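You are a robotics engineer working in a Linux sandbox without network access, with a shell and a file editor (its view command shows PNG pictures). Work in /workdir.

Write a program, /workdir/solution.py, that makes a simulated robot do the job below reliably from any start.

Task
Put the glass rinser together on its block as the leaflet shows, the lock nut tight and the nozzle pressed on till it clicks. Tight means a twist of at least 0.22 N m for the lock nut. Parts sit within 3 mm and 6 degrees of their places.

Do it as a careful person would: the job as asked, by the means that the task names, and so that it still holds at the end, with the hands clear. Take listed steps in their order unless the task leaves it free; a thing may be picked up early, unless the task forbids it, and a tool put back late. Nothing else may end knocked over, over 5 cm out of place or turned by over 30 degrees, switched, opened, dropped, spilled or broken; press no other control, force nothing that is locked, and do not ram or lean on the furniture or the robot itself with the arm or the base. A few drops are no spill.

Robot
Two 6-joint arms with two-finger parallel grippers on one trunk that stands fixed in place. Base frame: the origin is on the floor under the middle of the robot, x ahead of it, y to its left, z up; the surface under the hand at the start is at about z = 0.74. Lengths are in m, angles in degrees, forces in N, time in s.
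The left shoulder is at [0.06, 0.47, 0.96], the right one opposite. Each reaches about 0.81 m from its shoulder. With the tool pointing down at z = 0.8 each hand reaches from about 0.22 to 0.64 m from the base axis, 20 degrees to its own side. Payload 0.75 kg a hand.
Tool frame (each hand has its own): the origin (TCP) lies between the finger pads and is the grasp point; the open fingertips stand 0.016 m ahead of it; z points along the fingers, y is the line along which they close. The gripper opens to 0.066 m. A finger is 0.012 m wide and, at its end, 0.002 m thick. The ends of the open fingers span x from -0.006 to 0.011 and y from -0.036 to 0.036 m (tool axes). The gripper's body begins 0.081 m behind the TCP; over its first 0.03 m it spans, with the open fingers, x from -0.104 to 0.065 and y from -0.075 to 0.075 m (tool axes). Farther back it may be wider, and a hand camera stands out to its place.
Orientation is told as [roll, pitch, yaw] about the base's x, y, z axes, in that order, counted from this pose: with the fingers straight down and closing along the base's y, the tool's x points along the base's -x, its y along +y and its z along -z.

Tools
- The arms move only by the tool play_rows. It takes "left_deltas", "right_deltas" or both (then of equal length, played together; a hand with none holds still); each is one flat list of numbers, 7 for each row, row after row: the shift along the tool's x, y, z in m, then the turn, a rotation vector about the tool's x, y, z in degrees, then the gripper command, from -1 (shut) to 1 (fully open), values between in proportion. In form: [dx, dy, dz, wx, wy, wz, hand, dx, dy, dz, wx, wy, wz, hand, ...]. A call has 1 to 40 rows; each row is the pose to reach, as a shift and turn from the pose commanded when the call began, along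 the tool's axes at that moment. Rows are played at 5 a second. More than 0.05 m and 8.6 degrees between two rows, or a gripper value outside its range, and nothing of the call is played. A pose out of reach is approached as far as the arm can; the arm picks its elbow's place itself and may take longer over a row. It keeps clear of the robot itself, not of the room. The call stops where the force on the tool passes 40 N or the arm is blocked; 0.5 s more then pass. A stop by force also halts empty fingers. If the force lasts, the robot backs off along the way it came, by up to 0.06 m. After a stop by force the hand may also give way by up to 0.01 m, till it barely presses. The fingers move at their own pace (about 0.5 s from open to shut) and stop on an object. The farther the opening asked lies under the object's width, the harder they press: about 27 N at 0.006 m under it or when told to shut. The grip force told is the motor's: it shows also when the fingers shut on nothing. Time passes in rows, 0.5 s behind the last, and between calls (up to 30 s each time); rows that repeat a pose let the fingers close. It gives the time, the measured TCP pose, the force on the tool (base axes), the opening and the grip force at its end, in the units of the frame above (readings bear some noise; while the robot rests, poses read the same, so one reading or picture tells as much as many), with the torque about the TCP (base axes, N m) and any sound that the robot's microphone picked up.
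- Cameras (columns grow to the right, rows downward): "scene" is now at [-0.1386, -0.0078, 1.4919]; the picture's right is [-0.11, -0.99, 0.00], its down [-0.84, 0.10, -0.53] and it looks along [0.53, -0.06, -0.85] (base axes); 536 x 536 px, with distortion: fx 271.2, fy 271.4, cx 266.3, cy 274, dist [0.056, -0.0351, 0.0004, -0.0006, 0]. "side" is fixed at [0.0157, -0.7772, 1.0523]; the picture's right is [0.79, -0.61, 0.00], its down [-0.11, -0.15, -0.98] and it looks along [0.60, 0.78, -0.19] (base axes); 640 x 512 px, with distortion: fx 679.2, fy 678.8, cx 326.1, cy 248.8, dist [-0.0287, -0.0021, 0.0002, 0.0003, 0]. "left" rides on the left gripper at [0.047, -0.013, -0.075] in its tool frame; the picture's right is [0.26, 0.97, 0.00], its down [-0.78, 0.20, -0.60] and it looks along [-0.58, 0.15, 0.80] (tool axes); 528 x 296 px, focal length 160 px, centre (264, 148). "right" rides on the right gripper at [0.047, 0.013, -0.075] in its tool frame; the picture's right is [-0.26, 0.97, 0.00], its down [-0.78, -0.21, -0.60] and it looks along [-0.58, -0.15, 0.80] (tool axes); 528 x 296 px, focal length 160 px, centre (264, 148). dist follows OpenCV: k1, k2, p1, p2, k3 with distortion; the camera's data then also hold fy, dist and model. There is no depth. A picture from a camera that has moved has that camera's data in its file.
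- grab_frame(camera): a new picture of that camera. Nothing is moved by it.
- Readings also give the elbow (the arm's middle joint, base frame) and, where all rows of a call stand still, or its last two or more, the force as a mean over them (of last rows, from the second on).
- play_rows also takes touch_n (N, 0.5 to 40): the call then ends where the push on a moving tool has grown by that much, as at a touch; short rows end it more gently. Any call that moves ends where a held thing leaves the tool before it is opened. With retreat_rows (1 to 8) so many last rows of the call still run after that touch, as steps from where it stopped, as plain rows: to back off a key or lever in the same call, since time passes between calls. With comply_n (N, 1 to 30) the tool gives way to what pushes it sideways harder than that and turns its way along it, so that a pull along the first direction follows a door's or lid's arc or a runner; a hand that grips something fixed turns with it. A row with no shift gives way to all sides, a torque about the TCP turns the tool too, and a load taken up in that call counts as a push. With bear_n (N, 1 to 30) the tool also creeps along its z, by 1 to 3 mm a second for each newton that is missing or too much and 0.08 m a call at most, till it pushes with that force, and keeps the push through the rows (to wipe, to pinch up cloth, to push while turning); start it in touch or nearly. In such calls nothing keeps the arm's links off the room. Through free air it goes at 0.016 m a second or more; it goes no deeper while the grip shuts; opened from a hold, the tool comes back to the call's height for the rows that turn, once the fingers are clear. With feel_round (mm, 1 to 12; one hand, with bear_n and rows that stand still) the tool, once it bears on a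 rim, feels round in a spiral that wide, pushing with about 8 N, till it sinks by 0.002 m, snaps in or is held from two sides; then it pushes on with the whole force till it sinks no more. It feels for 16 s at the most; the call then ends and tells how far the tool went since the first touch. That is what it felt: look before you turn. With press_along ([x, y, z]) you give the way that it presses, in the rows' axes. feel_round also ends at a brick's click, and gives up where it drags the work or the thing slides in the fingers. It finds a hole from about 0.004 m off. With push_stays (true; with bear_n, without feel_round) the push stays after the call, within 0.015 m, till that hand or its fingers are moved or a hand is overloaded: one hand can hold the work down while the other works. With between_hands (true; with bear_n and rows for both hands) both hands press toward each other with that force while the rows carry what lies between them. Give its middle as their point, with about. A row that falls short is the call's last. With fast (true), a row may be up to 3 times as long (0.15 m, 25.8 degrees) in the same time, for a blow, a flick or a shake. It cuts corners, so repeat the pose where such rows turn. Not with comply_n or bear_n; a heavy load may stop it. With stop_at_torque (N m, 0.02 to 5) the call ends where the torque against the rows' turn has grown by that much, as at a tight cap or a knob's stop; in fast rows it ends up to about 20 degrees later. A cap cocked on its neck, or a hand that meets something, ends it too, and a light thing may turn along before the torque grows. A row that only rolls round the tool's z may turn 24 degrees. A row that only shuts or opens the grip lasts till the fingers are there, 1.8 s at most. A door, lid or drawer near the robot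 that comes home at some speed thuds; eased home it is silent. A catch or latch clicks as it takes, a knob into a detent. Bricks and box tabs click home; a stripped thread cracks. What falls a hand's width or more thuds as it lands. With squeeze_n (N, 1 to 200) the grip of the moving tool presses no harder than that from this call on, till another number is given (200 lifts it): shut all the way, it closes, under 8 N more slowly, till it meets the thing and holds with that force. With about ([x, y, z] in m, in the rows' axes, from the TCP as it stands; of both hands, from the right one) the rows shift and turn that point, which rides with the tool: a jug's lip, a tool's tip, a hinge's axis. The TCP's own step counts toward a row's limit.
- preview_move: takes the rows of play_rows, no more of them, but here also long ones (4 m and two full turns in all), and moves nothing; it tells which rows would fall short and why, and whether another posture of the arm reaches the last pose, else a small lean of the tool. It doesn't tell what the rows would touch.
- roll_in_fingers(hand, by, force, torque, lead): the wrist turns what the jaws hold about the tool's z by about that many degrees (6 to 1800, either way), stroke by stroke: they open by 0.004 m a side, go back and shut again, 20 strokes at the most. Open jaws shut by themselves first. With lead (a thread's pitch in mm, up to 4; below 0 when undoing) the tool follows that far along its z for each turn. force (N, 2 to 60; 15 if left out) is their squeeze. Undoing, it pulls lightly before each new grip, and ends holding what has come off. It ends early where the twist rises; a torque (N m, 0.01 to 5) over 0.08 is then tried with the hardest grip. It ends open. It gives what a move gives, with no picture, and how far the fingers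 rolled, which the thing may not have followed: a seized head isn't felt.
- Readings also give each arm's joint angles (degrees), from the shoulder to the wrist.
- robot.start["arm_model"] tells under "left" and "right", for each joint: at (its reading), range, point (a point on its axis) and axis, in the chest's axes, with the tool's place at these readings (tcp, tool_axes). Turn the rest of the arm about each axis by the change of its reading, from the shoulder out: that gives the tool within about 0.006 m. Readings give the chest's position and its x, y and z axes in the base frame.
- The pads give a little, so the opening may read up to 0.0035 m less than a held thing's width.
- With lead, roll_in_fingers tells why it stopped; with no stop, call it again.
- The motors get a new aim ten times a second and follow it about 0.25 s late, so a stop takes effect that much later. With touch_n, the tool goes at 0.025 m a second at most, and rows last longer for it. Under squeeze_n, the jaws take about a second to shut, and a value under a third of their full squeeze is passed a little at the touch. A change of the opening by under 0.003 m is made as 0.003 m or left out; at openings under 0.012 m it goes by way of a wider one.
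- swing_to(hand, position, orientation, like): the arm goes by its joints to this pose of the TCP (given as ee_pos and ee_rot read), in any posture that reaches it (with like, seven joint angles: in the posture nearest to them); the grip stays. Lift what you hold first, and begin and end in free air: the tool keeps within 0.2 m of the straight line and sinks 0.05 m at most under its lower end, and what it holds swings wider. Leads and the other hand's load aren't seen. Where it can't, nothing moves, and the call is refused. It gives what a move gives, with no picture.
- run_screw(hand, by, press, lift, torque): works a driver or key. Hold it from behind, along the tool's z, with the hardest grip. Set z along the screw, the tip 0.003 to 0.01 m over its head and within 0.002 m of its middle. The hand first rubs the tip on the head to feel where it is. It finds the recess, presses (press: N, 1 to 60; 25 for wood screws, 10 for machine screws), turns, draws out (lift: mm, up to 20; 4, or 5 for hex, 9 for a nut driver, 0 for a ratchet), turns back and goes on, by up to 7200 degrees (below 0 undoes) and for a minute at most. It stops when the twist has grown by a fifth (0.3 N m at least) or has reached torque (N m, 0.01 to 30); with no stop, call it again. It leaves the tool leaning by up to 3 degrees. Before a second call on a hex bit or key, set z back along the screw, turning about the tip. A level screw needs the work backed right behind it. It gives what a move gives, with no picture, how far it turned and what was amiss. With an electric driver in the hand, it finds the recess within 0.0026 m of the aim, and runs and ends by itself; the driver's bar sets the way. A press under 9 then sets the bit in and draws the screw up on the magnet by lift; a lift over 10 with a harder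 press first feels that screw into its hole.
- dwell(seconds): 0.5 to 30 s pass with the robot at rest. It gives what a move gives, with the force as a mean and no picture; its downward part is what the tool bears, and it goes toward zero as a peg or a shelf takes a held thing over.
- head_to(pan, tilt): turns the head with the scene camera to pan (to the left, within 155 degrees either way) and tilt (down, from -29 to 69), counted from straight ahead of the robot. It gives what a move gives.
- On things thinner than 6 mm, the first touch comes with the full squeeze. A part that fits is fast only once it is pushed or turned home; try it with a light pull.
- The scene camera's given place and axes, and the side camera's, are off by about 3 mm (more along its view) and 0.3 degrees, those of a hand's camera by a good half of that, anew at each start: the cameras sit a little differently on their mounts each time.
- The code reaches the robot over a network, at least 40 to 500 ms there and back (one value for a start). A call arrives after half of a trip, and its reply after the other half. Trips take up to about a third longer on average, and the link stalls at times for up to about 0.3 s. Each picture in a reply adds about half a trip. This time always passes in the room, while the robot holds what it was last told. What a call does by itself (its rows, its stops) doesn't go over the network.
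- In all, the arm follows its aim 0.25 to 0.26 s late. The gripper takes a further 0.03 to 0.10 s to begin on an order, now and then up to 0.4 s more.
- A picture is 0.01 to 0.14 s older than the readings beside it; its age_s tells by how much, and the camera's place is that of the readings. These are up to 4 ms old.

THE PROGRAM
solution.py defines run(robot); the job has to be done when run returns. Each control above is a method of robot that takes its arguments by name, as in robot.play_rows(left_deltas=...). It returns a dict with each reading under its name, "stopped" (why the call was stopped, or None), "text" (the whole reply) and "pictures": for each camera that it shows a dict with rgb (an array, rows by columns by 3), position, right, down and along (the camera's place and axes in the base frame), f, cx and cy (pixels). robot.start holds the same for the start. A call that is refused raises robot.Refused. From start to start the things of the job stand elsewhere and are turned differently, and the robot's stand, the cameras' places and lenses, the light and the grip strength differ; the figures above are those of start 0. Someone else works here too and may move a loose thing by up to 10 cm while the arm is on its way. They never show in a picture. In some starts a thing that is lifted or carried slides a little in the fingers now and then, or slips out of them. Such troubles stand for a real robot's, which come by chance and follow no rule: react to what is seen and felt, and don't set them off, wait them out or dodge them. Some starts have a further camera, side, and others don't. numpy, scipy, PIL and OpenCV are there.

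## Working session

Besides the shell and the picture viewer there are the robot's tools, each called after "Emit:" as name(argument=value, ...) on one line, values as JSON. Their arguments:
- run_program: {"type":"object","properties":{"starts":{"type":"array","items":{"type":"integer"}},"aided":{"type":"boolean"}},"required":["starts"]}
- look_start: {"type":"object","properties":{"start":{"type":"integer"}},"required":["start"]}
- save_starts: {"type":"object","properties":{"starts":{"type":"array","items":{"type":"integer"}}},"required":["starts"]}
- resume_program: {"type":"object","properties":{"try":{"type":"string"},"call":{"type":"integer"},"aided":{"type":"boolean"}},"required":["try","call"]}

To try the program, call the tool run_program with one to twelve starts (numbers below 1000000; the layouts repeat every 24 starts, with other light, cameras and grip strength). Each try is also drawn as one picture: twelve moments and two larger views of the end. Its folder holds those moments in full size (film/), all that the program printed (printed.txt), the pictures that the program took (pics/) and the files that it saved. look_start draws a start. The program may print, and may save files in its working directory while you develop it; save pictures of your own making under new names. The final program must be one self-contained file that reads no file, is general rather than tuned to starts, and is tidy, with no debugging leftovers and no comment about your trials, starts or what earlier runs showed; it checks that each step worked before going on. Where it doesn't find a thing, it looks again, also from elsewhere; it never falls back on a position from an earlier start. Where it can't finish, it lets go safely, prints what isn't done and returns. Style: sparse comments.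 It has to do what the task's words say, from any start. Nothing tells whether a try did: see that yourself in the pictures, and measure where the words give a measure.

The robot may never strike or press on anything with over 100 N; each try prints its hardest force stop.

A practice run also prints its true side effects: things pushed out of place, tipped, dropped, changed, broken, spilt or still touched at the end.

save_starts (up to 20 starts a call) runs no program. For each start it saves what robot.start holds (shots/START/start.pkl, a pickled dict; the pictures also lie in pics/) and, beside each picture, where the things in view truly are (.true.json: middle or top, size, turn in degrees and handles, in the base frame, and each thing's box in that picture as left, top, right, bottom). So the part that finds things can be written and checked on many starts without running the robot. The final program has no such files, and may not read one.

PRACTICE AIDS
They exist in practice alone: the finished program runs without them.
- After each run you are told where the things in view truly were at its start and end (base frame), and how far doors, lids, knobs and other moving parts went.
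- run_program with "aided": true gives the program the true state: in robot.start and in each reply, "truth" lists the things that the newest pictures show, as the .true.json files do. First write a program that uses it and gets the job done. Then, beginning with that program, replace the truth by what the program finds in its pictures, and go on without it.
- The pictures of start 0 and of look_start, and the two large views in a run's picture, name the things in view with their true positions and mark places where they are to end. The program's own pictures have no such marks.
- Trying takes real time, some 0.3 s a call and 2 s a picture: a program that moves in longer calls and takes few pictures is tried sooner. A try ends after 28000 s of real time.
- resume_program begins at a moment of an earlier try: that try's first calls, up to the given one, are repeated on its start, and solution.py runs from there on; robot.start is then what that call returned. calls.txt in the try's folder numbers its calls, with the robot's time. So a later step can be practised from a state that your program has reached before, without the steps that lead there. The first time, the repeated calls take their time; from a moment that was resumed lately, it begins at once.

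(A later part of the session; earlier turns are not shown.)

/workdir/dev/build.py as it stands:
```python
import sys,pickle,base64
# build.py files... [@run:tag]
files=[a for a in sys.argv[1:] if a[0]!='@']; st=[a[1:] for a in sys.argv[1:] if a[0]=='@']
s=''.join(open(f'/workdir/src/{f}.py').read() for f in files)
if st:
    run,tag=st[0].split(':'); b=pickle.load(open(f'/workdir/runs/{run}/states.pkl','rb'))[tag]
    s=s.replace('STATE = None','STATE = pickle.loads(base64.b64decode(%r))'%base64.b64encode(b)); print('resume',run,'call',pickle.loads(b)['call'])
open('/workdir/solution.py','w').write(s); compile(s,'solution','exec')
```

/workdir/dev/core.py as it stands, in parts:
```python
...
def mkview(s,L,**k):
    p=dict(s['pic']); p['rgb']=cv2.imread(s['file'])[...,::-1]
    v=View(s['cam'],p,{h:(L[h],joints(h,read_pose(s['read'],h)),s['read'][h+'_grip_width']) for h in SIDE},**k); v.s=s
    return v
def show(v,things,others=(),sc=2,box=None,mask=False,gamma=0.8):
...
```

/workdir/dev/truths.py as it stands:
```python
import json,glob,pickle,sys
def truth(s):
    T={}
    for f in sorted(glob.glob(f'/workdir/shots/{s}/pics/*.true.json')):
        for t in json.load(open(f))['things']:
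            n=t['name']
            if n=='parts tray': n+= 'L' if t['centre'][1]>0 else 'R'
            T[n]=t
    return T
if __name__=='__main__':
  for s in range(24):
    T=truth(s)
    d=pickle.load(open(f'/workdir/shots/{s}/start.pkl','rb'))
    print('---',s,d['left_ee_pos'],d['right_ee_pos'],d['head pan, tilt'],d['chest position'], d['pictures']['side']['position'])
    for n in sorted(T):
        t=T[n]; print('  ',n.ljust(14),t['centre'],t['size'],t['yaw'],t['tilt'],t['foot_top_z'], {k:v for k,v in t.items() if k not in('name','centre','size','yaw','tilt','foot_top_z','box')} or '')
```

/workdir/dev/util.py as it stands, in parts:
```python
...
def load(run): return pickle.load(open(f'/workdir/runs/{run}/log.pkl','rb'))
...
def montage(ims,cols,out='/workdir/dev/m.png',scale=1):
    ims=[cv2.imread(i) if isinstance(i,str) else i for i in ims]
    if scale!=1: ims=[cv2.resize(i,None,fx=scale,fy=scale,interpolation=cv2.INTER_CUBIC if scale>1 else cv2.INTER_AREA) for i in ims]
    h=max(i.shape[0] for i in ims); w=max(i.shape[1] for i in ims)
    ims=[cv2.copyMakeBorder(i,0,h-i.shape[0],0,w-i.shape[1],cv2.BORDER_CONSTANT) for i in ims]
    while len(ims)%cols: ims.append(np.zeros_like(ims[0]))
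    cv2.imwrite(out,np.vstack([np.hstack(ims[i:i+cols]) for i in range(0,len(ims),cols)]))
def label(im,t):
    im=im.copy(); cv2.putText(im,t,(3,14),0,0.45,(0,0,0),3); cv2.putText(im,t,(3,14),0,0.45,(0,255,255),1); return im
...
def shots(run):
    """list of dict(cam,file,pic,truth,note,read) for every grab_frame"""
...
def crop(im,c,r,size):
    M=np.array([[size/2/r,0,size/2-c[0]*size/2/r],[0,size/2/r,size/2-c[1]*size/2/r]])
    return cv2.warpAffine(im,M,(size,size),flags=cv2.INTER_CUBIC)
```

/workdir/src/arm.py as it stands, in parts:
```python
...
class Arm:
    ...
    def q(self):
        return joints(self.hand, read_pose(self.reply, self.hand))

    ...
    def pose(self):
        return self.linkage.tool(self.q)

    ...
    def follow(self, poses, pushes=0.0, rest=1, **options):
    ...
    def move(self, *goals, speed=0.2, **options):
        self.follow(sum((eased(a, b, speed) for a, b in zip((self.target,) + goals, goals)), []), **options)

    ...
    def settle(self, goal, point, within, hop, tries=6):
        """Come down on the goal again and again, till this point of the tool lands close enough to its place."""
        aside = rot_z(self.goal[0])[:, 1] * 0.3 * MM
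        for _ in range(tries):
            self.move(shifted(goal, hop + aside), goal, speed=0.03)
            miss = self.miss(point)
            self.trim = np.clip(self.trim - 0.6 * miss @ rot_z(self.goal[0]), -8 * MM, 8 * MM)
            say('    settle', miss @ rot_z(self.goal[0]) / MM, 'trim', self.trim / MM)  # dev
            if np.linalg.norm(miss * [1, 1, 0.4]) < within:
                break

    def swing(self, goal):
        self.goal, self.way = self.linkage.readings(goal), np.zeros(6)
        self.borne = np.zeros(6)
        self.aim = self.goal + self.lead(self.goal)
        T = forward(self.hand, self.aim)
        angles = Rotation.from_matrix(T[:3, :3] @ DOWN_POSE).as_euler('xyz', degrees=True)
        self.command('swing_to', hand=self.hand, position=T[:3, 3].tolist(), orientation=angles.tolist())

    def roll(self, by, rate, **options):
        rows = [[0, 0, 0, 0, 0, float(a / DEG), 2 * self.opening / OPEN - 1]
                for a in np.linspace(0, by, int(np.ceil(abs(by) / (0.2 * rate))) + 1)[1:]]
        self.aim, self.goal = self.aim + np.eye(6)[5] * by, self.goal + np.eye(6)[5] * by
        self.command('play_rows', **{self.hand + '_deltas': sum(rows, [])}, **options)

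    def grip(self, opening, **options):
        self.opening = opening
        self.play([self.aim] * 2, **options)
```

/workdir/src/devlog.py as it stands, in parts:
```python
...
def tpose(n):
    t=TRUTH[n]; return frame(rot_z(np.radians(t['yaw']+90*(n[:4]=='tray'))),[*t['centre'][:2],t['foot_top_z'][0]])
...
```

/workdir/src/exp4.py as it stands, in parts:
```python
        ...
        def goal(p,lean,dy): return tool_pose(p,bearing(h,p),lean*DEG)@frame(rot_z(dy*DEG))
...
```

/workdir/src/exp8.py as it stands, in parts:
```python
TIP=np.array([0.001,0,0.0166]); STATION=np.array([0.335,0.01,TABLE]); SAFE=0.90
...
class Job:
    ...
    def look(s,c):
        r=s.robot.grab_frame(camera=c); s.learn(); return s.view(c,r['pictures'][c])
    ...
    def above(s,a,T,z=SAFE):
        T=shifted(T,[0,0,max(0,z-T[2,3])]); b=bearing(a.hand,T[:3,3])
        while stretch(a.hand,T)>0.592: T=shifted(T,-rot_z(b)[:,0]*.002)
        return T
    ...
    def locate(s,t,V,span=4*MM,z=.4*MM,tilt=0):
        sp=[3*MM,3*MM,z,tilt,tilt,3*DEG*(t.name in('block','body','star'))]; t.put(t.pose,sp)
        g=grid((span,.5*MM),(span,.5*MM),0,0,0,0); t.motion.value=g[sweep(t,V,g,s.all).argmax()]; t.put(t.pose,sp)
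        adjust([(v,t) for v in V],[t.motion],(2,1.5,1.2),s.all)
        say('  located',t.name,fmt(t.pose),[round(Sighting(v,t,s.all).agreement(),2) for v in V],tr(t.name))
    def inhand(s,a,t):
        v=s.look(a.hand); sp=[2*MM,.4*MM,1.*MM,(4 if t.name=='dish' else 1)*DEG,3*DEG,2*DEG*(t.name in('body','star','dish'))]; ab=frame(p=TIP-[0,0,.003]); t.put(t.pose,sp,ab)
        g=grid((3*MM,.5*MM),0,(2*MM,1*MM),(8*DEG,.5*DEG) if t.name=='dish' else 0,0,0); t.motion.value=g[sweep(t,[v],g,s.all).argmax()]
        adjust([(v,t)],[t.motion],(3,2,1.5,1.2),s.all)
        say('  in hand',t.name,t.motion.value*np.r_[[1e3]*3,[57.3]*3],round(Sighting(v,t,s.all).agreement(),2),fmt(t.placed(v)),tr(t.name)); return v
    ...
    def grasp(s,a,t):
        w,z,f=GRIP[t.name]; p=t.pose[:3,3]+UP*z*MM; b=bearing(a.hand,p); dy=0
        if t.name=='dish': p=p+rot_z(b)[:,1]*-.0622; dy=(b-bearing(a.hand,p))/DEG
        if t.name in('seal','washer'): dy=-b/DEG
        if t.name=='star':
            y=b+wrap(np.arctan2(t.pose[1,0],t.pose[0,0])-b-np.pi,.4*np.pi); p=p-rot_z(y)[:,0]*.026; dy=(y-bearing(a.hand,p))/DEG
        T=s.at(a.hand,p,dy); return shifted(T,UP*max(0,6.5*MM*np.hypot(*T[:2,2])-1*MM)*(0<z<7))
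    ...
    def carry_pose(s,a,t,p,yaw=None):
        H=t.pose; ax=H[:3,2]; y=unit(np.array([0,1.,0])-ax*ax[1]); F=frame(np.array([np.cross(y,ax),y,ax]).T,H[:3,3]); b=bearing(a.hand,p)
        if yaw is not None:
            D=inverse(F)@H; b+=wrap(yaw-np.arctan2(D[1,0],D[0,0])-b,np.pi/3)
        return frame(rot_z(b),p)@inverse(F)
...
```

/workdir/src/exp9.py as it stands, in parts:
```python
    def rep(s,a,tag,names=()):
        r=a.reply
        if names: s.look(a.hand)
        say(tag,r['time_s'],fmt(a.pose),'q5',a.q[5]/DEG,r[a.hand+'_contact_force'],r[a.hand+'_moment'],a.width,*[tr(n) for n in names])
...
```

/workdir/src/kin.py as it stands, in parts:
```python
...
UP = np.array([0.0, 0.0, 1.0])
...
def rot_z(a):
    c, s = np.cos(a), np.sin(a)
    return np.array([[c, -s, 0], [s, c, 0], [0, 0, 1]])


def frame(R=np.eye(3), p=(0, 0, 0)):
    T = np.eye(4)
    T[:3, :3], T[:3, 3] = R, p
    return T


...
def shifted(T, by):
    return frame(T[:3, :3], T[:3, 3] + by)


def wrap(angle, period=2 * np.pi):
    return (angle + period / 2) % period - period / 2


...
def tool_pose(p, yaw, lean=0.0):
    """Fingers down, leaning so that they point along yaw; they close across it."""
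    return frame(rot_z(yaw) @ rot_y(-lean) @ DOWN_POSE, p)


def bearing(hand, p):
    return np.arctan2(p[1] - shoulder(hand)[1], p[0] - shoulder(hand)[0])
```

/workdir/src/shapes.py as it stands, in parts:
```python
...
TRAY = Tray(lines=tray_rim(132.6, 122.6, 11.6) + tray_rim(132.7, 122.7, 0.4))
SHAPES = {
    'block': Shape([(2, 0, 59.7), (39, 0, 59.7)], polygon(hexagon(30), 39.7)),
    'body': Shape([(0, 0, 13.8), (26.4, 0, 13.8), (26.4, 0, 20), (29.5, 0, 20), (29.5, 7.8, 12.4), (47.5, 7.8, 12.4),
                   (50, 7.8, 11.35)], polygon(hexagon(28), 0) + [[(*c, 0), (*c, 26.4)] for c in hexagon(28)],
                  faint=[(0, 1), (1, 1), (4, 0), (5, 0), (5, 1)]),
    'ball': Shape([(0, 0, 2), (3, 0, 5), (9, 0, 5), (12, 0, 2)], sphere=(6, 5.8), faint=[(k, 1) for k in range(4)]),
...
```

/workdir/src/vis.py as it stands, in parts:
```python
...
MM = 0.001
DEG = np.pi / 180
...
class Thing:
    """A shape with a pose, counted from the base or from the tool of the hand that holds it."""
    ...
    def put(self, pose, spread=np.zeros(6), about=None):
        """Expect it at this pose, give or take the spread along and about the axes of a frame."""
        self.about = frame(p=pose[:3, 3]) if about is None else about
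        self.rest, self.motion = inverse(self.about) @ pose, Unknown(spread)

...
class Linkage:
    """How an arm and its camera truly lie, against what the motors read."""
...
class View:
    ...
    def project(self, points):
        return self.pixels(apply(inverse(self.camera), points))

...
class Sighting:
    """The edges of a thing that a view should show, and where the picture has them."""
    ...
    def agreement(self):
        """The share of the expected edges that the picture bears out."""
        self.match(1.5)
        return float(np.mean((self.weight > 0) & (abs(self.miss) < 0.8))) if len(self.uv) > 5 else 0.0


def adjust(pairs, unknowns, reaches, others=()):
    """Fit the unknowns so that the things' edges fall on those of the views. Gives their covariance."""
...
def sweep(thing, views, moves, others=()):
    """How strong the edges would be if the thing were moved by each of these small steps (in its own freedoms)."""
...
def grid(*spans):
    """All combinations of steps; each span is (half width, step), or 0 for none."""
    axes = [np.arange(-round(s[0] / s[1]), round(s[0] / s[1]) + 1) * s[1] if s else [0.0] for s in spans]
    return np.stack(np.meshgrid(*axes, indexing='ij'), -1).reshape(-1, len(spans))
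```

```bash
cd /workdir/dev; cat > c3.py <<'E'
from core import *
log=load('016_start1')
for i,(n,k,r,note) in enumerate(log[:51]):
    if 'left_ee_pos' in r and i>28: print(i,r['time_s'],len(k.get('left_deltas',[]))//7,r['left_ee_pos'],r['left_joint angles'][6],r['left_contact_force'],r['left_moment'][2],r['left_grip_width'],r['left_finger_force'],[x for x in k if x!='left_deltas'])
S=shots('016_start1')
for s in S:
    if 120<s['call']<182: print(s['call'],s['cam'],[(n[-6:],t['foot_top_z'],t['tilt']) for n,t in s['truth'].items() if n in('plunger','valve ball','valve spring','rubber boot')])
sel=[s for s in S if 156<=s['call']<=176]
ims=[]
for s in sel:
    im=cv2.imread(s['file']); c=project(s['pic'],np.array([.338,.032,.845])); ims.append(label(crop(im,c,50 if s['cam']=='side' else 110,300),str(s['call'])))
montage(ims,4)
E
python3 c3.py
```

```text
29 551.7 7 [0.3467, 0.011, 0.8304] 149.7 [-2.2, 3.9, 0.3] -0.07 0.0481 0.0 []
30 553.9 7 [0.3478, 0.0088, 0.8335] 149.9 [0.2, -0.6, 1.9] -0.05 0.0481 0.1 []
31 556.1 7 [0.3455, 0.0092, 0.8327] 150.1 [0.5, 2.1, 1.3] -0.08 0.0481 0.1 []
32 558.3 7 [0.3465, 0.0099, 0.8323] 149.8 [-1.0, 3.0, 0.8] -0.06 0.0481 0.1 []
33 560.3 2 [0.3467, 0.0093, 0.8314] 149.9 [-1.4, 3.6, 0.7] -0.01 0.0374 8.8 ['squeeze_n']
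34 566.3 26 [0.3473, 0.0094, 0.8301] -149.6 [1.4, -1.6, 0.1] 0.04 0.0374 8.0 ['stop_at_torque']
35 567.7 2 [0.3465, 0.0095, 0.8293] -150.0 [1.2, -2.3, 0.9] 0.05 0.0476 0.1 []
36 571.4 14 [0.3455, 0.0109, 0.8283] 149.7 [0.1, 2.0, 0.0] -0.03 0.0476 0.1 []
37 573.4 6 [0.3465, 0.0086, 0.8324] 149.7 [0.6, -1.1, 1.7] -0.01 0.0476 0.0 []
38 575.6 7 [0.3472, 0.0101, 0.8301] 150.0 [-1.3, 2.4, 0.7] 0.0 0.0476 0.0 []
39 577.8 7 [0.347, 0.0099, 0.8301] 149.8 [-2.1, 2.8, 0.6] 0.0 0.0476 0.1 []
40 580.0 2 [0.3472, 0.0091, 0.8293] 149.9 [-1.8, 2.5, -1.4] 0.05 0.036 7.9 ['squeeze_n']
41 586.9 26 [0.3491, 0.0082, 0.8285] -149.4 [2.7, -3.2, 0.6] 0.12 0.0345 8.7 ['stop_at_torque']
42 588.2 2 [0.3476, 0.0094, 0.8282] -149.8 [1.7, -1.7, 0.6] 0.05 0.0476 0.1 []
43 591.9 14 [0.3454, 0.0102, 0.8264] 148.8 [0.8, 0.4, 1.1] -0.07 0.0476 0.1 []
44 593.9 6 [0.3469, 0.0074, 0.831] 149.6 [-0.1, 0.2, 2.7] -0.07 0.0476 0.4 []
45 596.1 7 [0.3455, 0.0104, 0.8274] 149.5 [-2.4, 3.4, 0.3] -0.06 0.0476 0.0 []
46 598.3 7 [0.3461, 0.009, 0.8299] 149.7 [-1.2, 2.7, 1.2] 0.02 0.0476 0.0 []
47 600.5 7 [0.3468, 0.0079, 0.8312] 149.4 [0.3, -1.0, 2.1] -0.09 0.0476 0.2 []
48 602.6 7 [0.3469, 0.0096, 0.8293] 149.6 [-0.1, -1.4, 1.4] -0.07 0.0476 0.6 []
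49 604.6 2 [0.3418, 0.0086, 0.8273] 149.7 [-2.3, 2.9, 2.5] -0.05 0.0365 8.1 ['squeeze_n']
50 608.2 26 [0.3245, 0.0021, 0.828] 77.0 [-1.1, -0.2, -0.5] 0.01 0.0171 0.3 ['stop_at_torque']
121 left [('lunger', [0.799, 0.854], 5), ('r boot', [0.879, 0.896], 1)]
123 left [('lunger', [0.799, 0.854], 5), ('r boot', [0.846, 0.864], 2)]
130 side [('lunger', [0.799, 0.854], 5), ('r boot', [0.839, 0.856], 2)]
132 left [('lunger', [0.799, 0.854], 4), ('r boot', [0.832, 0.849], 2)]
133 side [('lunger', [0.799, 0.854], 4), ('r boot', [0.832, 0.849], 2)]
135 left [('lunger', [0.799, 0.854], 4), ('r boot', [0.821, 0.838], 3)]
136 side [('lunger', [0.799, 0.854], 4), ('r boot', [0.821, 0.838], 3)]
139 left [('lunger', [0.799, 0.854], 4), ('r boot', [0.819, 0.835], 0)]
140 side [('lunger', [0.799, 0.854], 4), ('r boot', [0.819, 0.835], 0)]
143 right [('lunger', [0.799, 0.854], 4), ('r boot', [0.819, 0.835], 0)]
145 right [('lunger', [0.799, 0.854], 4), ('r boot', [0.819, 0.835], 0)]
147 right [('lunger', [0.799, 0.854], 4), ('r boot', [0.819, 0.835], 0)]
149 right [('lunger', [0.799, 0.854], 4), ('r boot', [0.819, 0.835], 0)]
156 right [('lunger', [0.799, 0.854], 4), ('r boot', [0.819, 0.835], 0)]
158 right [('lunger', [0.799, 0.854], 4), ('r boot', [0.819, 0.835], 0)]
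160 right [('lunger', [0.799, 0.854], 4), ('r boot', [0.819, 0.835], 0)]
165 side [('lunger', [0.797, 0.852], 5), ('r boot', [0.819, 0.835], 0)]
167 right [('lunger', [0.792, 0.846], 4), ('r boot', [0.819, 0.835], 0)]
168 side [('lunger', [0.791, 0.846], 3), ('r boot', [0.819, 0.835], 1)]
170 right [('lunger', [0.787, 0.842], 3), ('r boot', [0.819, 0.835], 0)]
171 side [('lunger', [0.787, 0.842], 3), ('r boot', [0.819, 0.835], 0)]
174 right [('lunger', [0.788, 0.842], 1), ('r boot', [0.819, 0.835], 0)]
175 side [('lunger', [0.788, 0.842], 1), ('r boot', [0.819, 0.835], 0)]
177 right [('lunger', [0.788, 0.842], 1), ('r boot', [0.819, 0.835], 0)]
179 right [('lunger', [0.788, 0.842], 1), ('r boot', [0.819, 0.835], 0)]
181 right [('lunger', [0.788, 0.842], 1), ('r boot', [0.819, 0.835], 0)]
```

View /workdir/dev/m.png

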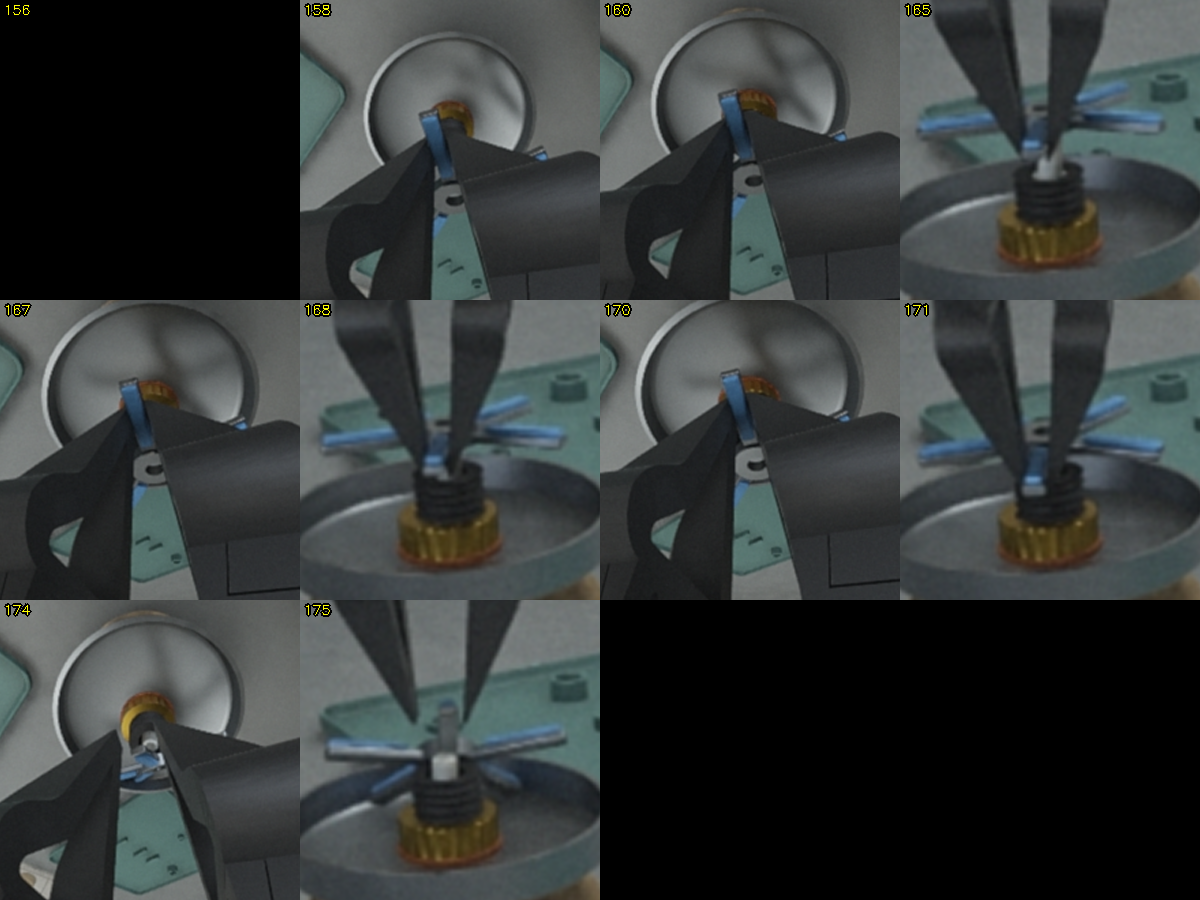

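```bash
cd /workdir/src; cat > exp10.py <<'E'
    def go(s):
        a=s.arms['left']; t=s.T['plunger']; s.look('left'); N=('plunger',)
        p=t.pose[:3,3]+UP*(42*MM+TIP[2]); T=tool_pose(p,bearing('left',p)); a.grip(.022); a.move(s.above(a,T,.89)); a.settle(T,TIP*[0,0,1],.6*MM,UP*.008)
        a.grip(0,squeeze_n=25); s.rep(a,'held',N)
        for dz in (-1,-2,-3,-4,-6,-8,-10,-12,-14): a.move(shifted(T,UP*dz*MM),speed=.02); s.rep(a,'dz %d'%dz,N)
        a.grip(.022); s.rep(a,'open',N); a.grip(0); a.move(shifted(T,UP*.03),speed=.03); s.rep(a,'up',N)
        a.move(shifted(T,UP*.03)@frame(p=[-.047,.013,0]),speed=.05); s.rep(a,'aside',('ball','spring','plunger','body'))
E
python3 ../dev/build.py kin vis shapes arm devlog exp8 exp9 exp10 @012_start1:screw
```

```text
resume 012_start1 call 296
```

Emit:
resume_program(try="012_start1", call=296, aided=true)

```text
start 1: the program ran to its end; ended at 522 s after 36 calls; force stops 0; side effects: gr plunger is still touched; picture: runs/017_start1/film.png
truly, at the start (base frame, m): holding block middle [0.511, 0.049, 0.76], turned -92.0 degrees; valve body middle [0.477, 0.183, 0.769], turned -56.0 degrees; valve ball middle [0.582, 0.268, 0.75], turned -23.0 degrees; valve spring middle [0.558, 0.424, 0.749], turned 87.0 degrees; plunger middle [0.423, 0.304, 0.771], turned 132.0 degrees; rubber seal middle [0.538, 0.257, 0.755], turned -90.0 degrees; drip dish middle [0.594, -0.199, 0.754], turned -88.0 degrees; fibre washer middle [0.538, 0.179, 0.754], turned -90.0 degrees; rubber boot middle [0.396, 0.396, 0.748], turned 135.0 degrees; press star middle [0.47, -0.113, 0.76], turned -88.0 degrees; lock nut middle [0.579, 0.339, 0.75], turned -144.0 degrees; spray nozzle middle [0.465, -0.225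, 0.756], turned -88.0 degrees; parts tray middle [0.538, -0.162, 0.751], turned -88.0 degrees; parts tray middle [0.538, 0.255, 0.748], turned -90.0 degrees
truly, at the end (base frame, m): holding block middle [0.351, 0.014, 0.76], turned -85.0 degrees; valve body middle [0.35, 0.014, 0.791], turned -85.0 degrees; valve ball middle [0.35, 0.014, 0.776], turned -57.0 degrees; valve spring middle [0.351, 0.014, 0.791], turned 65.0 degrees; plunger middle [0.386, -0.018, 0.871], turned 109.0 degrees; drip dish middle [0.351, 0.014, 0.81], turned -51.0 degrees; fibre washer middle [0.351, 0.014, 0.805], turned -147.0 degrees; rubber boot middle [0.396, 0.396, 0.748], turned 135.0 degrees; press star middle [0.47, -0.113, 0.76], turned -88.0 degrees; lock nut middle [0.35, 0.014, 0.821], turned 173.0 degrees; spray nozzle middle [0.465, -0.225, 0.756], turned -88.0 degrees; parts tray middle [0.538, -0.162, 0.751], turned -88.0 degrees; parts tray middle [0.538, 0.255, 0.748], turned -90.0 degrees; glass rinser leaflet middle [0.82, 0.051, 0.873], turned -93.0 degrees
```

```bash
cd /workdir; cat runs/017_start1/dev.txt | sed 's/  */ /g' | cut -c1-300 | grep -v settle; grep -E "released" runs/012_start[123]/dev.txt | grep -E "ball|spring|plunger" | cut -c1-100
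```

```text
held 495.2 [349.3 14.8 857.6] tilt [-0.1 0.5] q5 -0.1283 [-2.9, 5.2, 0.0] [-0.09, 0.0, -0.08] 0.0075 <plunger [350, 14, 827] [799, 854] t1 y101.0>
dz -1 497 [349.3 14.7 857.5] tilt [-0.2 0.5] q5 -0.1445 [-1.6, 4.3, 0.6] [0.01, 0.04, -0.05] 0.0075 <plunger [350, 14, 826] [799, 853] t1 y101.0>
dz -2 498.8 [349.7 13.9 857.7] tilt [-0. 0.3] q5 -0.1389 [0.8, -0.7, 2.3] [0.05, 0.08, -0.01] 0.0075 <plunger [350, 13, 826] [799, 853] t0 y101.0>
dz -3 500.6 [349.7 13.9 857.3] tilt [-0. 0.3] q5 -0.135 [-1.5, 3.4, 2.2] [0.0, 0.06, -0.07] 0.0075 <plunger [350, 13, 826] [799, 853] t0 y101.0>
dz -4 502.5 [349.6 14. 856.6] tilt [-0. 0.3] q5 -0.1294 [-1.3, 2.6, 4.6] [0.11, 0.13, -0.03] 0.0075 <plunger [350, 13, 825] [798, 853] t0 y101.0>
dz -6 504.3 [349.7 13.8 855.7] tilt [0. 0.2] q5 -0.1172 [2.0, -1.7, 6.8] [0.18, 0.12, -0.03] 0.0075 <plunger [350, 13, 825] [797, 852] t0 y101.0>
dz -8 506.2 [349.9 13.5 855.4] tilt [0.2 0.2] q5 -0.1766 [1.3, -0.9, 8.4] [0.2, 0.12, -0.07] 0.0075 <plunger [350, 13, 824] [797, 851] t0 y101.0>
dz -10 508 [349.9 13.2 854.7] tilt [0.2 0.1] q5 -0.182 [0.7, 0.0, 9.6] [0.17, 0.13, -0.06] 0.0075 <plunger [351, 13, 824] [797, 851] t1 y101.0>
dz -12 509.8 [350.3 12.7 854.5] tilt [ 0.3 -0.1] q5 -0.1621 [0.3, 1.1, 9.3] [0.2, 0.14, -0.06] 0.0075 <plunger [351, 13, 824] [796, 851] t2 y103.0>
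dz -14 511.6 [350.4 12.3 854.3] tilt [ 0.4 -0.2] q5 -0.17 [1.6, 1.6, 11.0] [0.2, 0.11, -0.04] 0.0078 <plunger [351, 13, 823] [796, 851] t2 y103.0>
open 513.5 [349.9 12.9 846.4] tilt [ 0.2 -0. ] q5 -0.2084 [0.8, -0.3, 1.8] [0.07, 0.0, -0.05] 0.0217 <plunger [351, 13, 827] [799, 854] t3 y104.0>
up 518.9 [349.9 13.1 889.9] tilt [0.2 0.1] q5 -0.2617 [-0.2, 0.2, -3.4] [-0.03, -0.02, 0.02] 0.0122 <plunger [350, 13, 871] [843, 898] t2 y109.0>
aside 521.9 [385.8 -18.5 890.5] tilt [0.2 0.1] q5 1.423 [-7.2, 9.3, -0.4] [-0.04, -0.06, 0.05] 0.0122 <ball [350, 14, 776] [767, 785] t25 y-57.0> <spring [351, 14, 791] [781, 801] t5 y65.0> <plunger [386, -18, 871] [844, 899] t2 y109.0> <body [350, 14, 791] [766, 816] t0 y-85.0>
wall 60 sim 521.9
runs/012_start1/dev.txt:  released <ball [350, 13, 776] [770, 782] t2 y-59.0> <body [350, 14, 791] [
runs/012_start1/dev.txt:  released <spring [351, 14, 791] [782, 800] t1 y47.0> <body [350, 14, 791] 
runs/012_start1/dev.txt:  released <plunger [351, 13, 827] [800, 854] t1 y100.0> <body [350, 14, 791
runs/012_start2/dev.txt:  released <ball [350, 13, 776] [766, 786] t72 y123.0> <body [349, 12, 791] 
runs/012_start2/dev.txt:  released <spring [349, 12, 791] [781, 800] t5 y113.0> <body [349, 12, 791]
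runs/012_start2/dev.txt:  released <plunger [348, 14, 827] [799, 854] t4 y-64.0> <body [349, 12, 791
runs/012_start3/dev.txt:  released <ball [351, 13, 776] [768, 784] t21 y29.0> <body [352, 13, 791] [
runs/012_start3/dev.txt:  released <spring [352, 13, 791] [781, 801] t5 y173.0> <body [352, 14, 791]
runs/012_start3/dev.txt:  released <plunger [352, 15, 827] [799, 854] t4 y125.0> <body [352, 14, 791
```

```bash
cd /workdir/dev; cat >> core.py <<'E'
def state(run,tag):
    S=pickle.loads(pickle.load(open(f'/workdir/runs/{run}/states.pkl','rb'))[tag]); L={}
    for h,d in S['arms'].items():
        l=L[h]=Linkage(h,d['m']); l.offsets.value,l.foot_error.value,l.mount_error.value=d['v']
    return L,{n:Thing(n,SHAPES.get(n,TRAY),P,h) for n,(P,h) in S['things'].items()}
E
cat > c4.py <<'E'
from core import *
L,T=state('016_start1','star'); S={s['call']:s for s in shots('016_start1')}
V=[mkview(S[c],L) for c in (147,149)]
t=T['star']; t.put(frame(t.pose[:3,:3],[.470,-.108,.756]),[3e-3,3e-3,.3e-3,0,0,.05])
g=grid((4*MM,.5*MM),(4*MM,.5*MM),0,0,0,(4*DEG,1*DEG)); t.motion.value=g[sweep(t,V,g).argmax()]
adjust([(v,t) for v in V],[t.motion],(2,1.5,1.2)); print(t.pose[:3,3],[Sighting(v,t).agreement() for v in V])
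ims=[]
for v in V:
    c=v.project(t.pose[:3,3]); ims+=[show(v,[],sc=3,box=(c,90)),show(v,[t],sc=3,box=(c,90))]
montage(ims,2)
E
python3 c4.py
```

```text
[ 0.4706 -0.1091  0.7566] [0.7945945945945946, 0.8333333333333334]
```

View /workdir/dev/m.png

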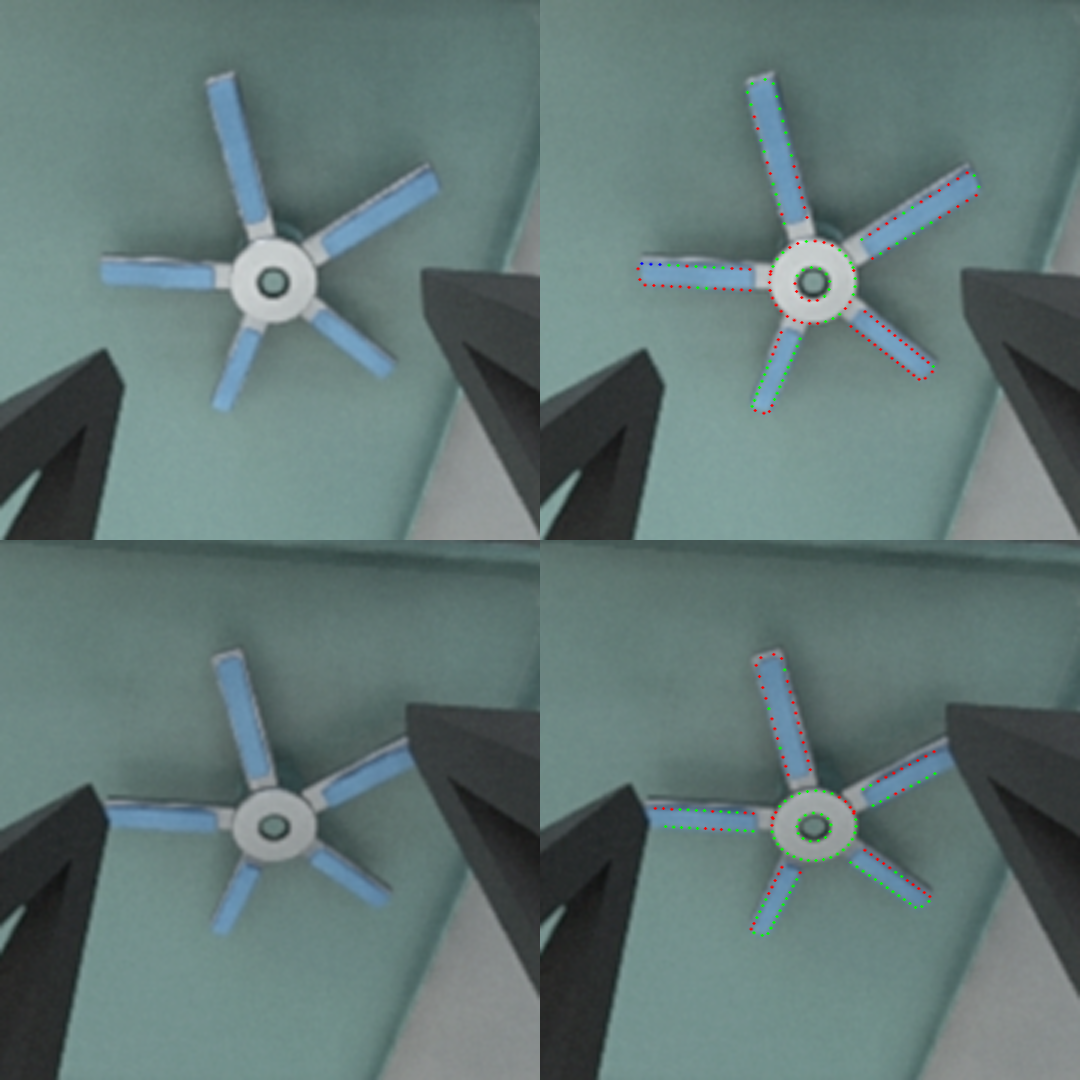

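```bash
cd /workdir/src; python3 - <<'E'
s=open('arm.py').read()
s=s.replace("self.trim = np.clip(self.trim - 0.6 * miss @ rot_z(self.goal[0]), -8 * MM, 8 * MM)","self.trim = np.clip(self.trim - 0.5 * np.clip(miss @ rot_z(self.goal[0]), -3 * MM, 3 * MM), -6 * MM, 6 * MM)")
s=s.replace("        self.borne = np.zeros(6)\n","        self.borne, self.trim = np.zeros(6), np.zeros(3)\n")
open('arm.py','w').write(s)
s=open('exp8.py').read()
s=s.replace("y=b+wrap(np.arctan2(t.pose[1,0],t.pose[0,0])-b-np.pi,.4*np.pi); p=p-rot_z(y)[:,0]*.026","y=b+wrap(np.arctan2(t.pose[1,0],t.pose[0,0])-b,.4*np.pi); p=p+rot_z(y)[:,0]*.023")
s=s.replace("(4 if t.name=='dish' else 1)*DEG,3*DEG","(4 if t.name=='dish' else 1)*DEG,5*DEG").replace("if t.name=='dish' else 0,0,0)","if t.name=='dish' else 0,(10*DEG,1*DEG) if t.name=='star' else 0,0)")
s=s.replace("        if yaw is not None:\n","        if t.name=='star': b-=60*DEG\n        if yaw is not None:\n")
open('exp8.py','w').write(s)
E
cat > exp10.py <<'E'
    def onnut(s,a,t,q5):
        v=s.look('left'); s.locate(t,[v],3*MM,z=.3*MM); p=t.pose[:3,3]+UP*(2*MM+TIP[2]); T=tool_pose(p,bearing('left',p)-q5*DEG)
        a.settle(T,TIP*[0,0,1],.8*MM,UP*.008)
    def screw(s):
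        a=s.arms['left']; t=s.T['nut']; s.look('left'); s.T['block'].put(tpose('block'))
        p=t.pose[:3,3]+UP*(8*MM+TIP[2]); T=tool_pose(p,bearing('left',p)); a.grip(.060); a.move(s.above(a,T,.87),T)
        for k in range(7):
            a.roll(-150*DEG-a.goal[5],115*DEG); s.onnut(a,t,-150); a.grip(0,squeeze_n=22); w=a.width
            a.roll(300*DEG,45*DEG,stop_at_torque=.15); st=a.reply['stopped']; s.rep(a,'turned %s'%w,('nut','block'))
            a.grip(.060); t.put(shifted(t.pose,-UP*2*MM*(a.q[5]+150*DEG)/6.283))
            if st: break
        a.move(s.above(a,a.target)); a.swing(s.above(a,T,.89)); a.move(T); s.onnut(a,t,0)
        a.grip(0,squeeze_n=200); a.follow([a.target]*3,[5,10,15]); s.rep(a,'press %s'%a.reply['left_finger_force'])
        for k in range(12): a.roll(2*DEG,5*DEG); s.rep(a,'bit',('nut','body','block')*(k%3==2))
        a.follow([a.target]*3,[10,0,-5]); a.grip(.05); s.rep(a,'open'); a.move(s.above(a,a.target))
E
python3 ../dev/build.py kin vis shapes arm devlog exp8 exp9 exp10 @012_start1:screw
```

```text
resume 012_start1 call 296
```

Emit:
resume_program(try="012_start1", call=296, aided=true)

```text
start 1: the program ran to its end; ended at 830 s after 202 calls; force stops 0; side effects: none; picture: runs/018_start1/film.png
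truly, at the start (base frame, m): holding block middle [0.511, 0.049, 0.76], turned -92.0 degrees; valve body middle [0.477, 0.183, 0.769], turned -56.0 degrees; valve ball middle [0.582, 0.268, 0.75], turned -23.0 degrees; valve spring middle [0.558, 0.424, 0.749], turned 87.0 degrees; plunger middle [0.423, 0.304, 0.771], turned 132.0 degrees; rubber seal middle [0.538, 0.257, 0.755], turned -90.0 degrees; drip dish middle [0.594, -0.199, 0.754], turned -88.0 degrees; fibre washer middle [0.538, 0.179, 0.754], turned -90.0 degrees; rubber boot middle [0.396, 0.396, 0.748], turned 135.0 degrees; press star middle [0.47, -0.113, 0.76], turned -88.0 degrees; lock nut middle [0.579, 0.339, 0.75], turned -144.0 degrees; spray nozzle middle [0.465, -0.225, 0.756], turned -88.0 degrees; parts tray middle [0.538, -0.162, 0.751], turned -88.0 degrees; parts tray middle [0.538, 0.255, 0.748], turned -90.0 degrees
truly, at the end (base frame, m): holding block middle [0.348, 0.016, 0.76], turned -88.0 degrees; plunger middle [0.348, 0.015, 0.827], turned 92.0 degrees; drip dish middle [0.348, 0.017, 0.81], turned -58.0 degrees; fibre washer middle [0.349, 0.017, 0.805], turned 131.0 degrees; rubber boot middle [0.349, 0.016, 0.827], turned 89.0 degrees; press star middle [0.346, 0.012, 0.839], turned -143.0 degrees; lock nut middle [0.348, 0.016, 0.813], turned -178.0 degrees; spray nozzle middle [0.348, 0.013, 0.861], turned -56.0 degrees; parts tray middle [0.538, 0.255, 0.748], turned -90.0 degrees; parts tray middle [0.538, -0.162, 0.751], turned -88.0 degrees
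```

```bash
cd /workdir; cat runs/018_start1/dev.txt | sed 's/  */ /g' | cut -c1-240 | grep -v settle | grep -v "in hand boot"
```

```text
 located nut [349.9 14.4 815.4] tilt [-0. 0.] [0.87] <nut [350, 14, 821] [815, 827] t0 y173.0>
turned 0.0365 505.6 [348.9 14.5 830.5] tilt [-0.1 0.2] q5 149.6 [-0.1, 1.8, -0.4] [-0.1, -0.08, 0.09] 0.0365 <nut [351, 13, 819] [813, 826] t1 y-128.0> <block [351, 14, 760] [740, 780] t0 y-85.0>
 located nut [350.2 14.6 813.6] tilt [-0. 0.] [0.89] <nut [350, 14, 819] [813, 825] t0 y-128.0>
turned 0.0357 527.5 [349.9 14.2 829.3] tilt [0.1 0. ] q5 149.4 [-0.3, 0.2, -0.3] [-0.16, -0.11, 0.04] 0.0357 <nut [350, 14, 818] [811, 824] t0 y-65.0> <block [350, 14, 760] [740, 780] t0 y-85.0>
 located nut [350.4 14.6 812. ] tilt [0. 0.] [0.85] <nut [350, 14, 818] [812, 824] t0 y-65.0>
turned 0.0371 558.2 [348.9 14.7 826.7] tilt [-0.1 0.1] q5 149.5 [0.8, -0.2, -0.5] [-0.08, 0.0, 0.1] 0.0371 <nut [351, 13, 816] [810, 823] t2 y-4.0> <block [350, 14, 760] [740, 780] t0 y-85.0>
 located nut [350.2 14.8 810.2] tilt [0. 0.] [0.9] <nut [350, 14, 816] [810, 822] t0 y-4.0>
turned 0.0368 582.1 [350.9 14.1 827.9] tilt [0.1 0.1] q5 149.5 [1.4, -1.4, 3.3] [0.06, 0.04, 0.07] 0.0368 <nut [350, 14, 814] [808, 820] t0 y57.0> <block [350, 14, 760] [740, 780] t0 y-85.0>
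 located nut [350.1 15. 808.6] tilt [0. 0.] [0.83] <nut [350, 14, 814] [808, 820] t0 y57.0>
 ! 49 stopped in row 25 (left hand): the torque grew by the amount asked; the commanded pose is now the measured one
turned 0.0354 605.9 [346.4 13.8 823.5] tilt [-0.3 0.1] q5 61.06 [0.1, -1.5, 0.1] [0.01, 0.03, -0.1] 0.0354 <nut [348, 16, 813] [807, 819] t0 y-154.0> <block [348, 16, 760] [740, 780] t0 y-88.0>
 located nut [347.5 16.4 807.6] tilt [0. 0.] [0.87] <nut [348, 16, 813] [807, 819] t0 y-154.0>
press 31.3 628.9 [346.4 17.5 823.3] tilt [-0.1 0.5] q5 -0.0337 [0.5, 0.0, 13.9] [-0.05, 0.01, 0.02] 0.0362
bit 630.1 [346.4 17.6 823.3] tilt [-0.2 0.4] q5 1.707 [-0.2, 1.3, 14.3] [-0.07, -0.06, 0.07] 0.0362
bit 631.3 [346.4 17.6 823.4] tilt [-0.2 0.6] q5 3.451 [-0.5, 1.6, 17.3] [-0.05, 0.0, 0.11] 0.0362
bit 632.5 [346.5 17.6 823.3] tilt [-0.2 0.5] q5 5.719 [-0.2, 2.1, 16.0] [-0.01, 0.02, 0.1] 0.0362 <nut [348, 16, 813] [807, 819] t0 y-160.0> <body [348, 16, 791] [766, 816] t0 y-88.0> <block [348, 16, 760] [740, 780] t0 y-88.0>
bit 634.1 [346.5 17.7 823.2] tilt [-0.2 0.5] q5 7.693 [-0.9, 1.1, 16.0] [-0.1, -0.06, 0.09] 0.0362
bit 635.4 [346.6 17.8 823.3] tilt [-0.2 0.6] q5 9.453 [-0.8, 1.5, 14.5] [-0.14, -0.08, 0.1] 0.0362
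bit 636.5 [346.7 17.8 823.3] tilt [-0.1 0.7] q5 11.74 [-0.3, 2.2, 15.4] [-0.08, -0.02, 0.13] 0.0362 <nut [348, 16, 813] [807, 819] t0 y-166.0> <body [348, 16, 791] [766, 816] t0 y-89.0> <block [348, 16, 760] [740, 780] t0 y-88.0>
bit 638.2 [346.8 17.8 823.3] tilt [-0.2 0.7] q5 13.56 [-2.2, 3.6, 16.1] [-0.08, -0.01, 0.09] 0.0362
bit 639.5 [346.9 17.8 823.2] tilt [-0.2 0.7] q5 15.54 [2.3, -2.8, 15.9] [0.19, 0.0, 0.06] 0.0362
bit 640.8 [346.9 18. 823.2] tilt [-0.2 0.7] q5 17.67 [1.1, 0.0, 15.0] [-0.03, -0.06, 0.09] 0.0362 <nut [348, 16, 813] [807, 819] t0 y-173.0> <body [348, 16, 791] [766, 816] t0 y-89.0> <block [348, 16, 760] [740, 780] t0 y-88.0>
bit 642.4 [346.9 18. 823.2] tilt [-0.1 0.7] q5 19.45 [-0.4, 1.9, 15.5] [-0.08, -0.05, 0.09] 0.0362
bit 643.6 [347.1 17.9 823.2] tilt [-0.2 0.8] q5 21.78 [1.3, -1.5, 16.4] [0.14, 0.03, 0.1] 0.0362
bit 644.8 [347.2 17.9 823.2] tilt [-0.2 0.8] q5 23.58 [1.1, -2.5, 16.7] [0.13, -0.03, 0.14] 0.0362 <nut [348, 16, 813] [807, 819] t0 y-178.0> <body [348, 16, 791] [766, 816] t0 y-90.0> <block [348, 16, 760] [740, 780] t0 y-88.0>
open 648.2 [346.8 17.1 824. ] tilt [-0.4 0.5] q5 23.8 [-0.1, 2.6, -1.8] [0.07, 0.0, 0.05] 0.0502
boot 83
STATE boot 82
 located nut [347.6 16.7 807.3] tilt [0. 0.] [0.95, 0.87] <nut [348, 16, 813] [807, 819] t0 y-178.0>
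 located plunger [347.5 16.8 800.6] tilt [ 2. -0.1] [0.71, 0.78] <plunger [348, 16, 827] [799, 854] t2 y90.0>
 located boot [396.7 396.3 740.1] tilt [-0. 0.] [0.9, 0.83] <boot [396, 396, 748] [740, 756] t0 y135.0>
 grip lean 0 w 0.0235 3.9 in tool [ 0.3 1.1 22. ]
STATE boot_over 99
 down -4 [ 0.4 -1.1 -1.9] [0.6, -0.5, 1.6]
 down -12 [ 1. -0.9 -10.9] [6.1, -9.0, -1.1]
 released <boot [349, 17, 827] [818, 836] t4 y87.0> <body [348, 16, 791] [766, 816] t0 y-90.0>
star 117
STATE star 116
 located nut [346.4 14.3 807.4] tilt [0. 0.] [0.8, 0.62] <nut [348, 16, 813] [807, 819] t0 y-178.0>
 located plunger [346.6 14.2 800.8] tilt [2.7 1. ] [0.72, 0.65] <plunger [349, 16, 827] [800, 854] t1 y89.0>
 located star [ 469.4 -110. 756.2] tilt [-0. -0.] [0.59, 0.48] <star [470, -113, 760] [756, 764] t0 y-88.0>
 grip lean 0 w 0.007 25.6 in tool [22.1 0.4 11.8]
 in hand star [-1.2 0.1 0.3 -0.7 0.3 -0.4] 0.74 [ 473. -106.1 790. ] tilt [ 0.4 -0.8] <star [472, -110, 794] [790, 798] t0 y-87.0>
 in hand star [ 0.3 0. -0.1 -0.4 -0.7 -0.5] 0.75 [345.3 11.8 889.2] tilt [-0.5 -0.4] <star [343, 12, 893] [889, 897] t0 y-144.0>
 in hand star [ 0. -0. 0.1 -0.3 0. 0. ] 0.7 [348.9 14.3 866.9] tilt [ 0.1 -0.4] <star [346, 14, 871] [866, 875] t1 y-144.0>
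STATE star_over 137
 down -4 [ 0.3 0.5 -1.6] [1.3, 1.1, 1.7]
 in hand star [ 0. 0. -0. -0.1 -0. -0. ] 0.73 [349.3 15.7 853.2] tilt [-0.2 -0.2] <star [347, 15, 857] [852, 862] t1 y-145.0>
 down -14 [ 0.5 0.4 -12.5] [-1.1, -1.0, 0.9]
 in hand star [-0.1 -0.1 0.2 0.2 -0.1 -0.1] 0.73 [349.7 15.4 842. ] tilt [-0.2 0.2] <star [346, 15, 845] [840, 850] t1 y-145.0>
 released <star [347, 15, 840] [833, 846] t3 y-147.0> <body [348, 16, 791] [766, 816] t0 y-90.0>
nozzle 152
STATE nozzle 151
 located nut [347.5 14.5 807.3] tilt [0. 0.] [0.69, 0.54] <nut [348, 16, 813] [807, 819] t0 y-178.0>
 located plunger [348.1 13.1 800.9] tilt [1.4 1.4] [0.55, 0.45] <plunger [349, 17, 827] [799, 854] t3 y84.0>
 located nozzle [ 466.5 -223.4 744. ] tilt [-0. -0.] [0.49, 0.44] <nozzle [465, -225, 756] [744, 768] t0 y-88.0>
 grip lean 0 w 0.0157 24.4 in tool [ 0.8 0.4 19.2]
 in hand nozzle [ 0. -0.1 -0.3 -0.6 1.1 0. ] 0.95 [ 466.4 -222.4 775.1] tilt [1. 0.1] <nozzle [465, -223, 787] [775, 799] t0 y-88.0>
 in hand nozzle [-0.2 -0.1 -0. 0. -0.7 0. ] 0.94 [348. 14.8 882.2] tilt [-0.3 -0.9] <nozzle [347, 16, 893] [881, 906] t1 y-60.0>
 in hand nozzle [ 0.1 -0.1 -0.4 -0.7 3.2 0. ] 0.95 [347.2 14.6 865.5] tilt [2.2 2.2] <nozzle [347, 16, 876] [864, 888] t1 y-60.0>
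STATE nozzle_over 171
 down -4 [ 1.2 0.6 -1.9] [1.0, 1.8, 4.4]
 in hand nozzle [-0. 0. -0. -0.2 -0. 0. ] 0.94 [350.6 15.1 853. ] tilt [-0.1 -0.5] <nozzle [350, 16, 864] [851, 877] t4 y-60.0>
STATE press 181
press 0 809.8 [350. 14.5 874.2] tilt [3. 2.6] q5 5.443 [0.3, 0.2, -1.4] [0.04, 0.04, 0.04] 0.0157 <nozzle [350, 15, 866] [854, 879] t4 y-60.0> <plunger [349, 16, 827] [799, 854] t3 y85.0>
press 5 811.8 [350.2 14.8 874.6] tilt [3.1 2.7] q5 5.461 [3.6, 5.9, 0.3] [0.08, 0.03, -0.05] 0.0157 <nozzle [350, 15, 867] [854, 880] t4 y-60.0> <plunger [349, 16, 827] [799, 854] t3 y84.0>
press 10 813.9 [348.7 13.6 872.8] tilt [2.7 2.5] q5 5.491 [3.1, 5.2, 0.9] [-0.04, 0.03, 0.03] 0.0157 <nozzle [348, 14, 865] [852, 878] t4 y-60.0> <plunger [349, 16, 827] [799, 854] t3 y86.0>
press 15 815.9 [347.4 11.4 863.2] tilt [2.1 1.7] q5 5.457 [0.3, 2.5, 13.7] [-0.04, 0.09, -0.01] 0.0157 <nozzle [347, 12, 855] [843, 868] t3 y-60.0> <plunger [347, 14, 822] [794, 850] t6 y89.0>
press 20 817.9 [347.4 12.7 858.3] tilt [2.3 2.3] q5 5.506 [2.1, 5.3, 21.4] [-0.09, 0.22, -0.02] 0.0151 <nozzle [347, 13, 853] [841, 865] t1 y-59.0> <plunger [347, 15, 819] [792, 847] t4 y90.0>
press 25 819.9 [348.2 13. 859.9] tilt [2.6 2.6] q5 5.452 [1.0, 1.7, 32.3] [-0.11, 0.31, -0.05] 0.0154 <nozzle [347, 14, 855] [843, 867] t1 y-59.0> <plunger [348, 15, 821] [794, 849] t4 y90.0>
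 released <nozzle [348, 13, 861] [848, 874] t4 y-56.0> <body [348, 16, 791] [766, 816] t0 y-90.0>
 located star [348.9 17.3 832.6] tilt [0. 0.] [0.32, 0.38] <star [346, 12, 839] [832, 847] t3 y-143.0>
 located nozzle [348.4 12.9 847.8] tilt [-0. -0.] [0.72, 0.72] <nozzle [348, 13, 861] [848, 874] t4 y-56.0>
 located plunger [347.4 10.3 800.9] tilt [1.8 1.2] [0.0, 0.0] <plunger [348, 15, 827] [799, 854] t3 y92.0>
STATE end 202
wall 476 sim 829.4
```

```bash
cd /workdir/dev; cat > c5.py <<'E'
from core import *
import collections
c=collections.Counter()
for run in ('018_start1','016_start1','012_start1'):
  for n,k,r,note in load(run): c.update(r.keys())
print(list(c))
S=shots('018_start1')
sel=[s for s in S if 170<=s['call']]
ims=[]
for s in sel:
    im=cv2.imread(s['file']); c=project(s['pic'],np.array([.348,.016,.850])); ims.append(label(crop(im,c,40 if s['cam']=='side' else 80,240),str(s['call'])))
montage(ims,5)
E
python3 c5.py; ls ../runs/018_start1/film
```

```text
['stopped', 'text', 'time_s', 'left_ee_pos', 'left_ee_rot', 'left_contact_force', 'left_moment', 'left_grip_width', 'left_finger_force', 'left_joint angles', 'left_elbow', 'right_ee_pos', 'right_ee_rot', 'right_contact_force', 'right_moment', 'right_grip_width', 'right_finger_force', 'right_joint angles', 'right_elbow', 'chest position', 'chest axes', 'head pan, tilt', 'taken', 'truth', 'arm_model', 'pictures', 'left_mean force', 'right_mean force', "left joints allow a turn about the tool's z of", 'stopped in row 25 (left hand)', "right joints allow a turn about the tool's z of", 'stopped in row 7 (left hand)']
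00_475s.png
01_506s.png
02_533s.png
03_564s.png
04_594s.png
05_626s.png
06_660s.png
07_696s.png
08_734s.png
09_775s.png
10_816s.png
11_830s.png
```

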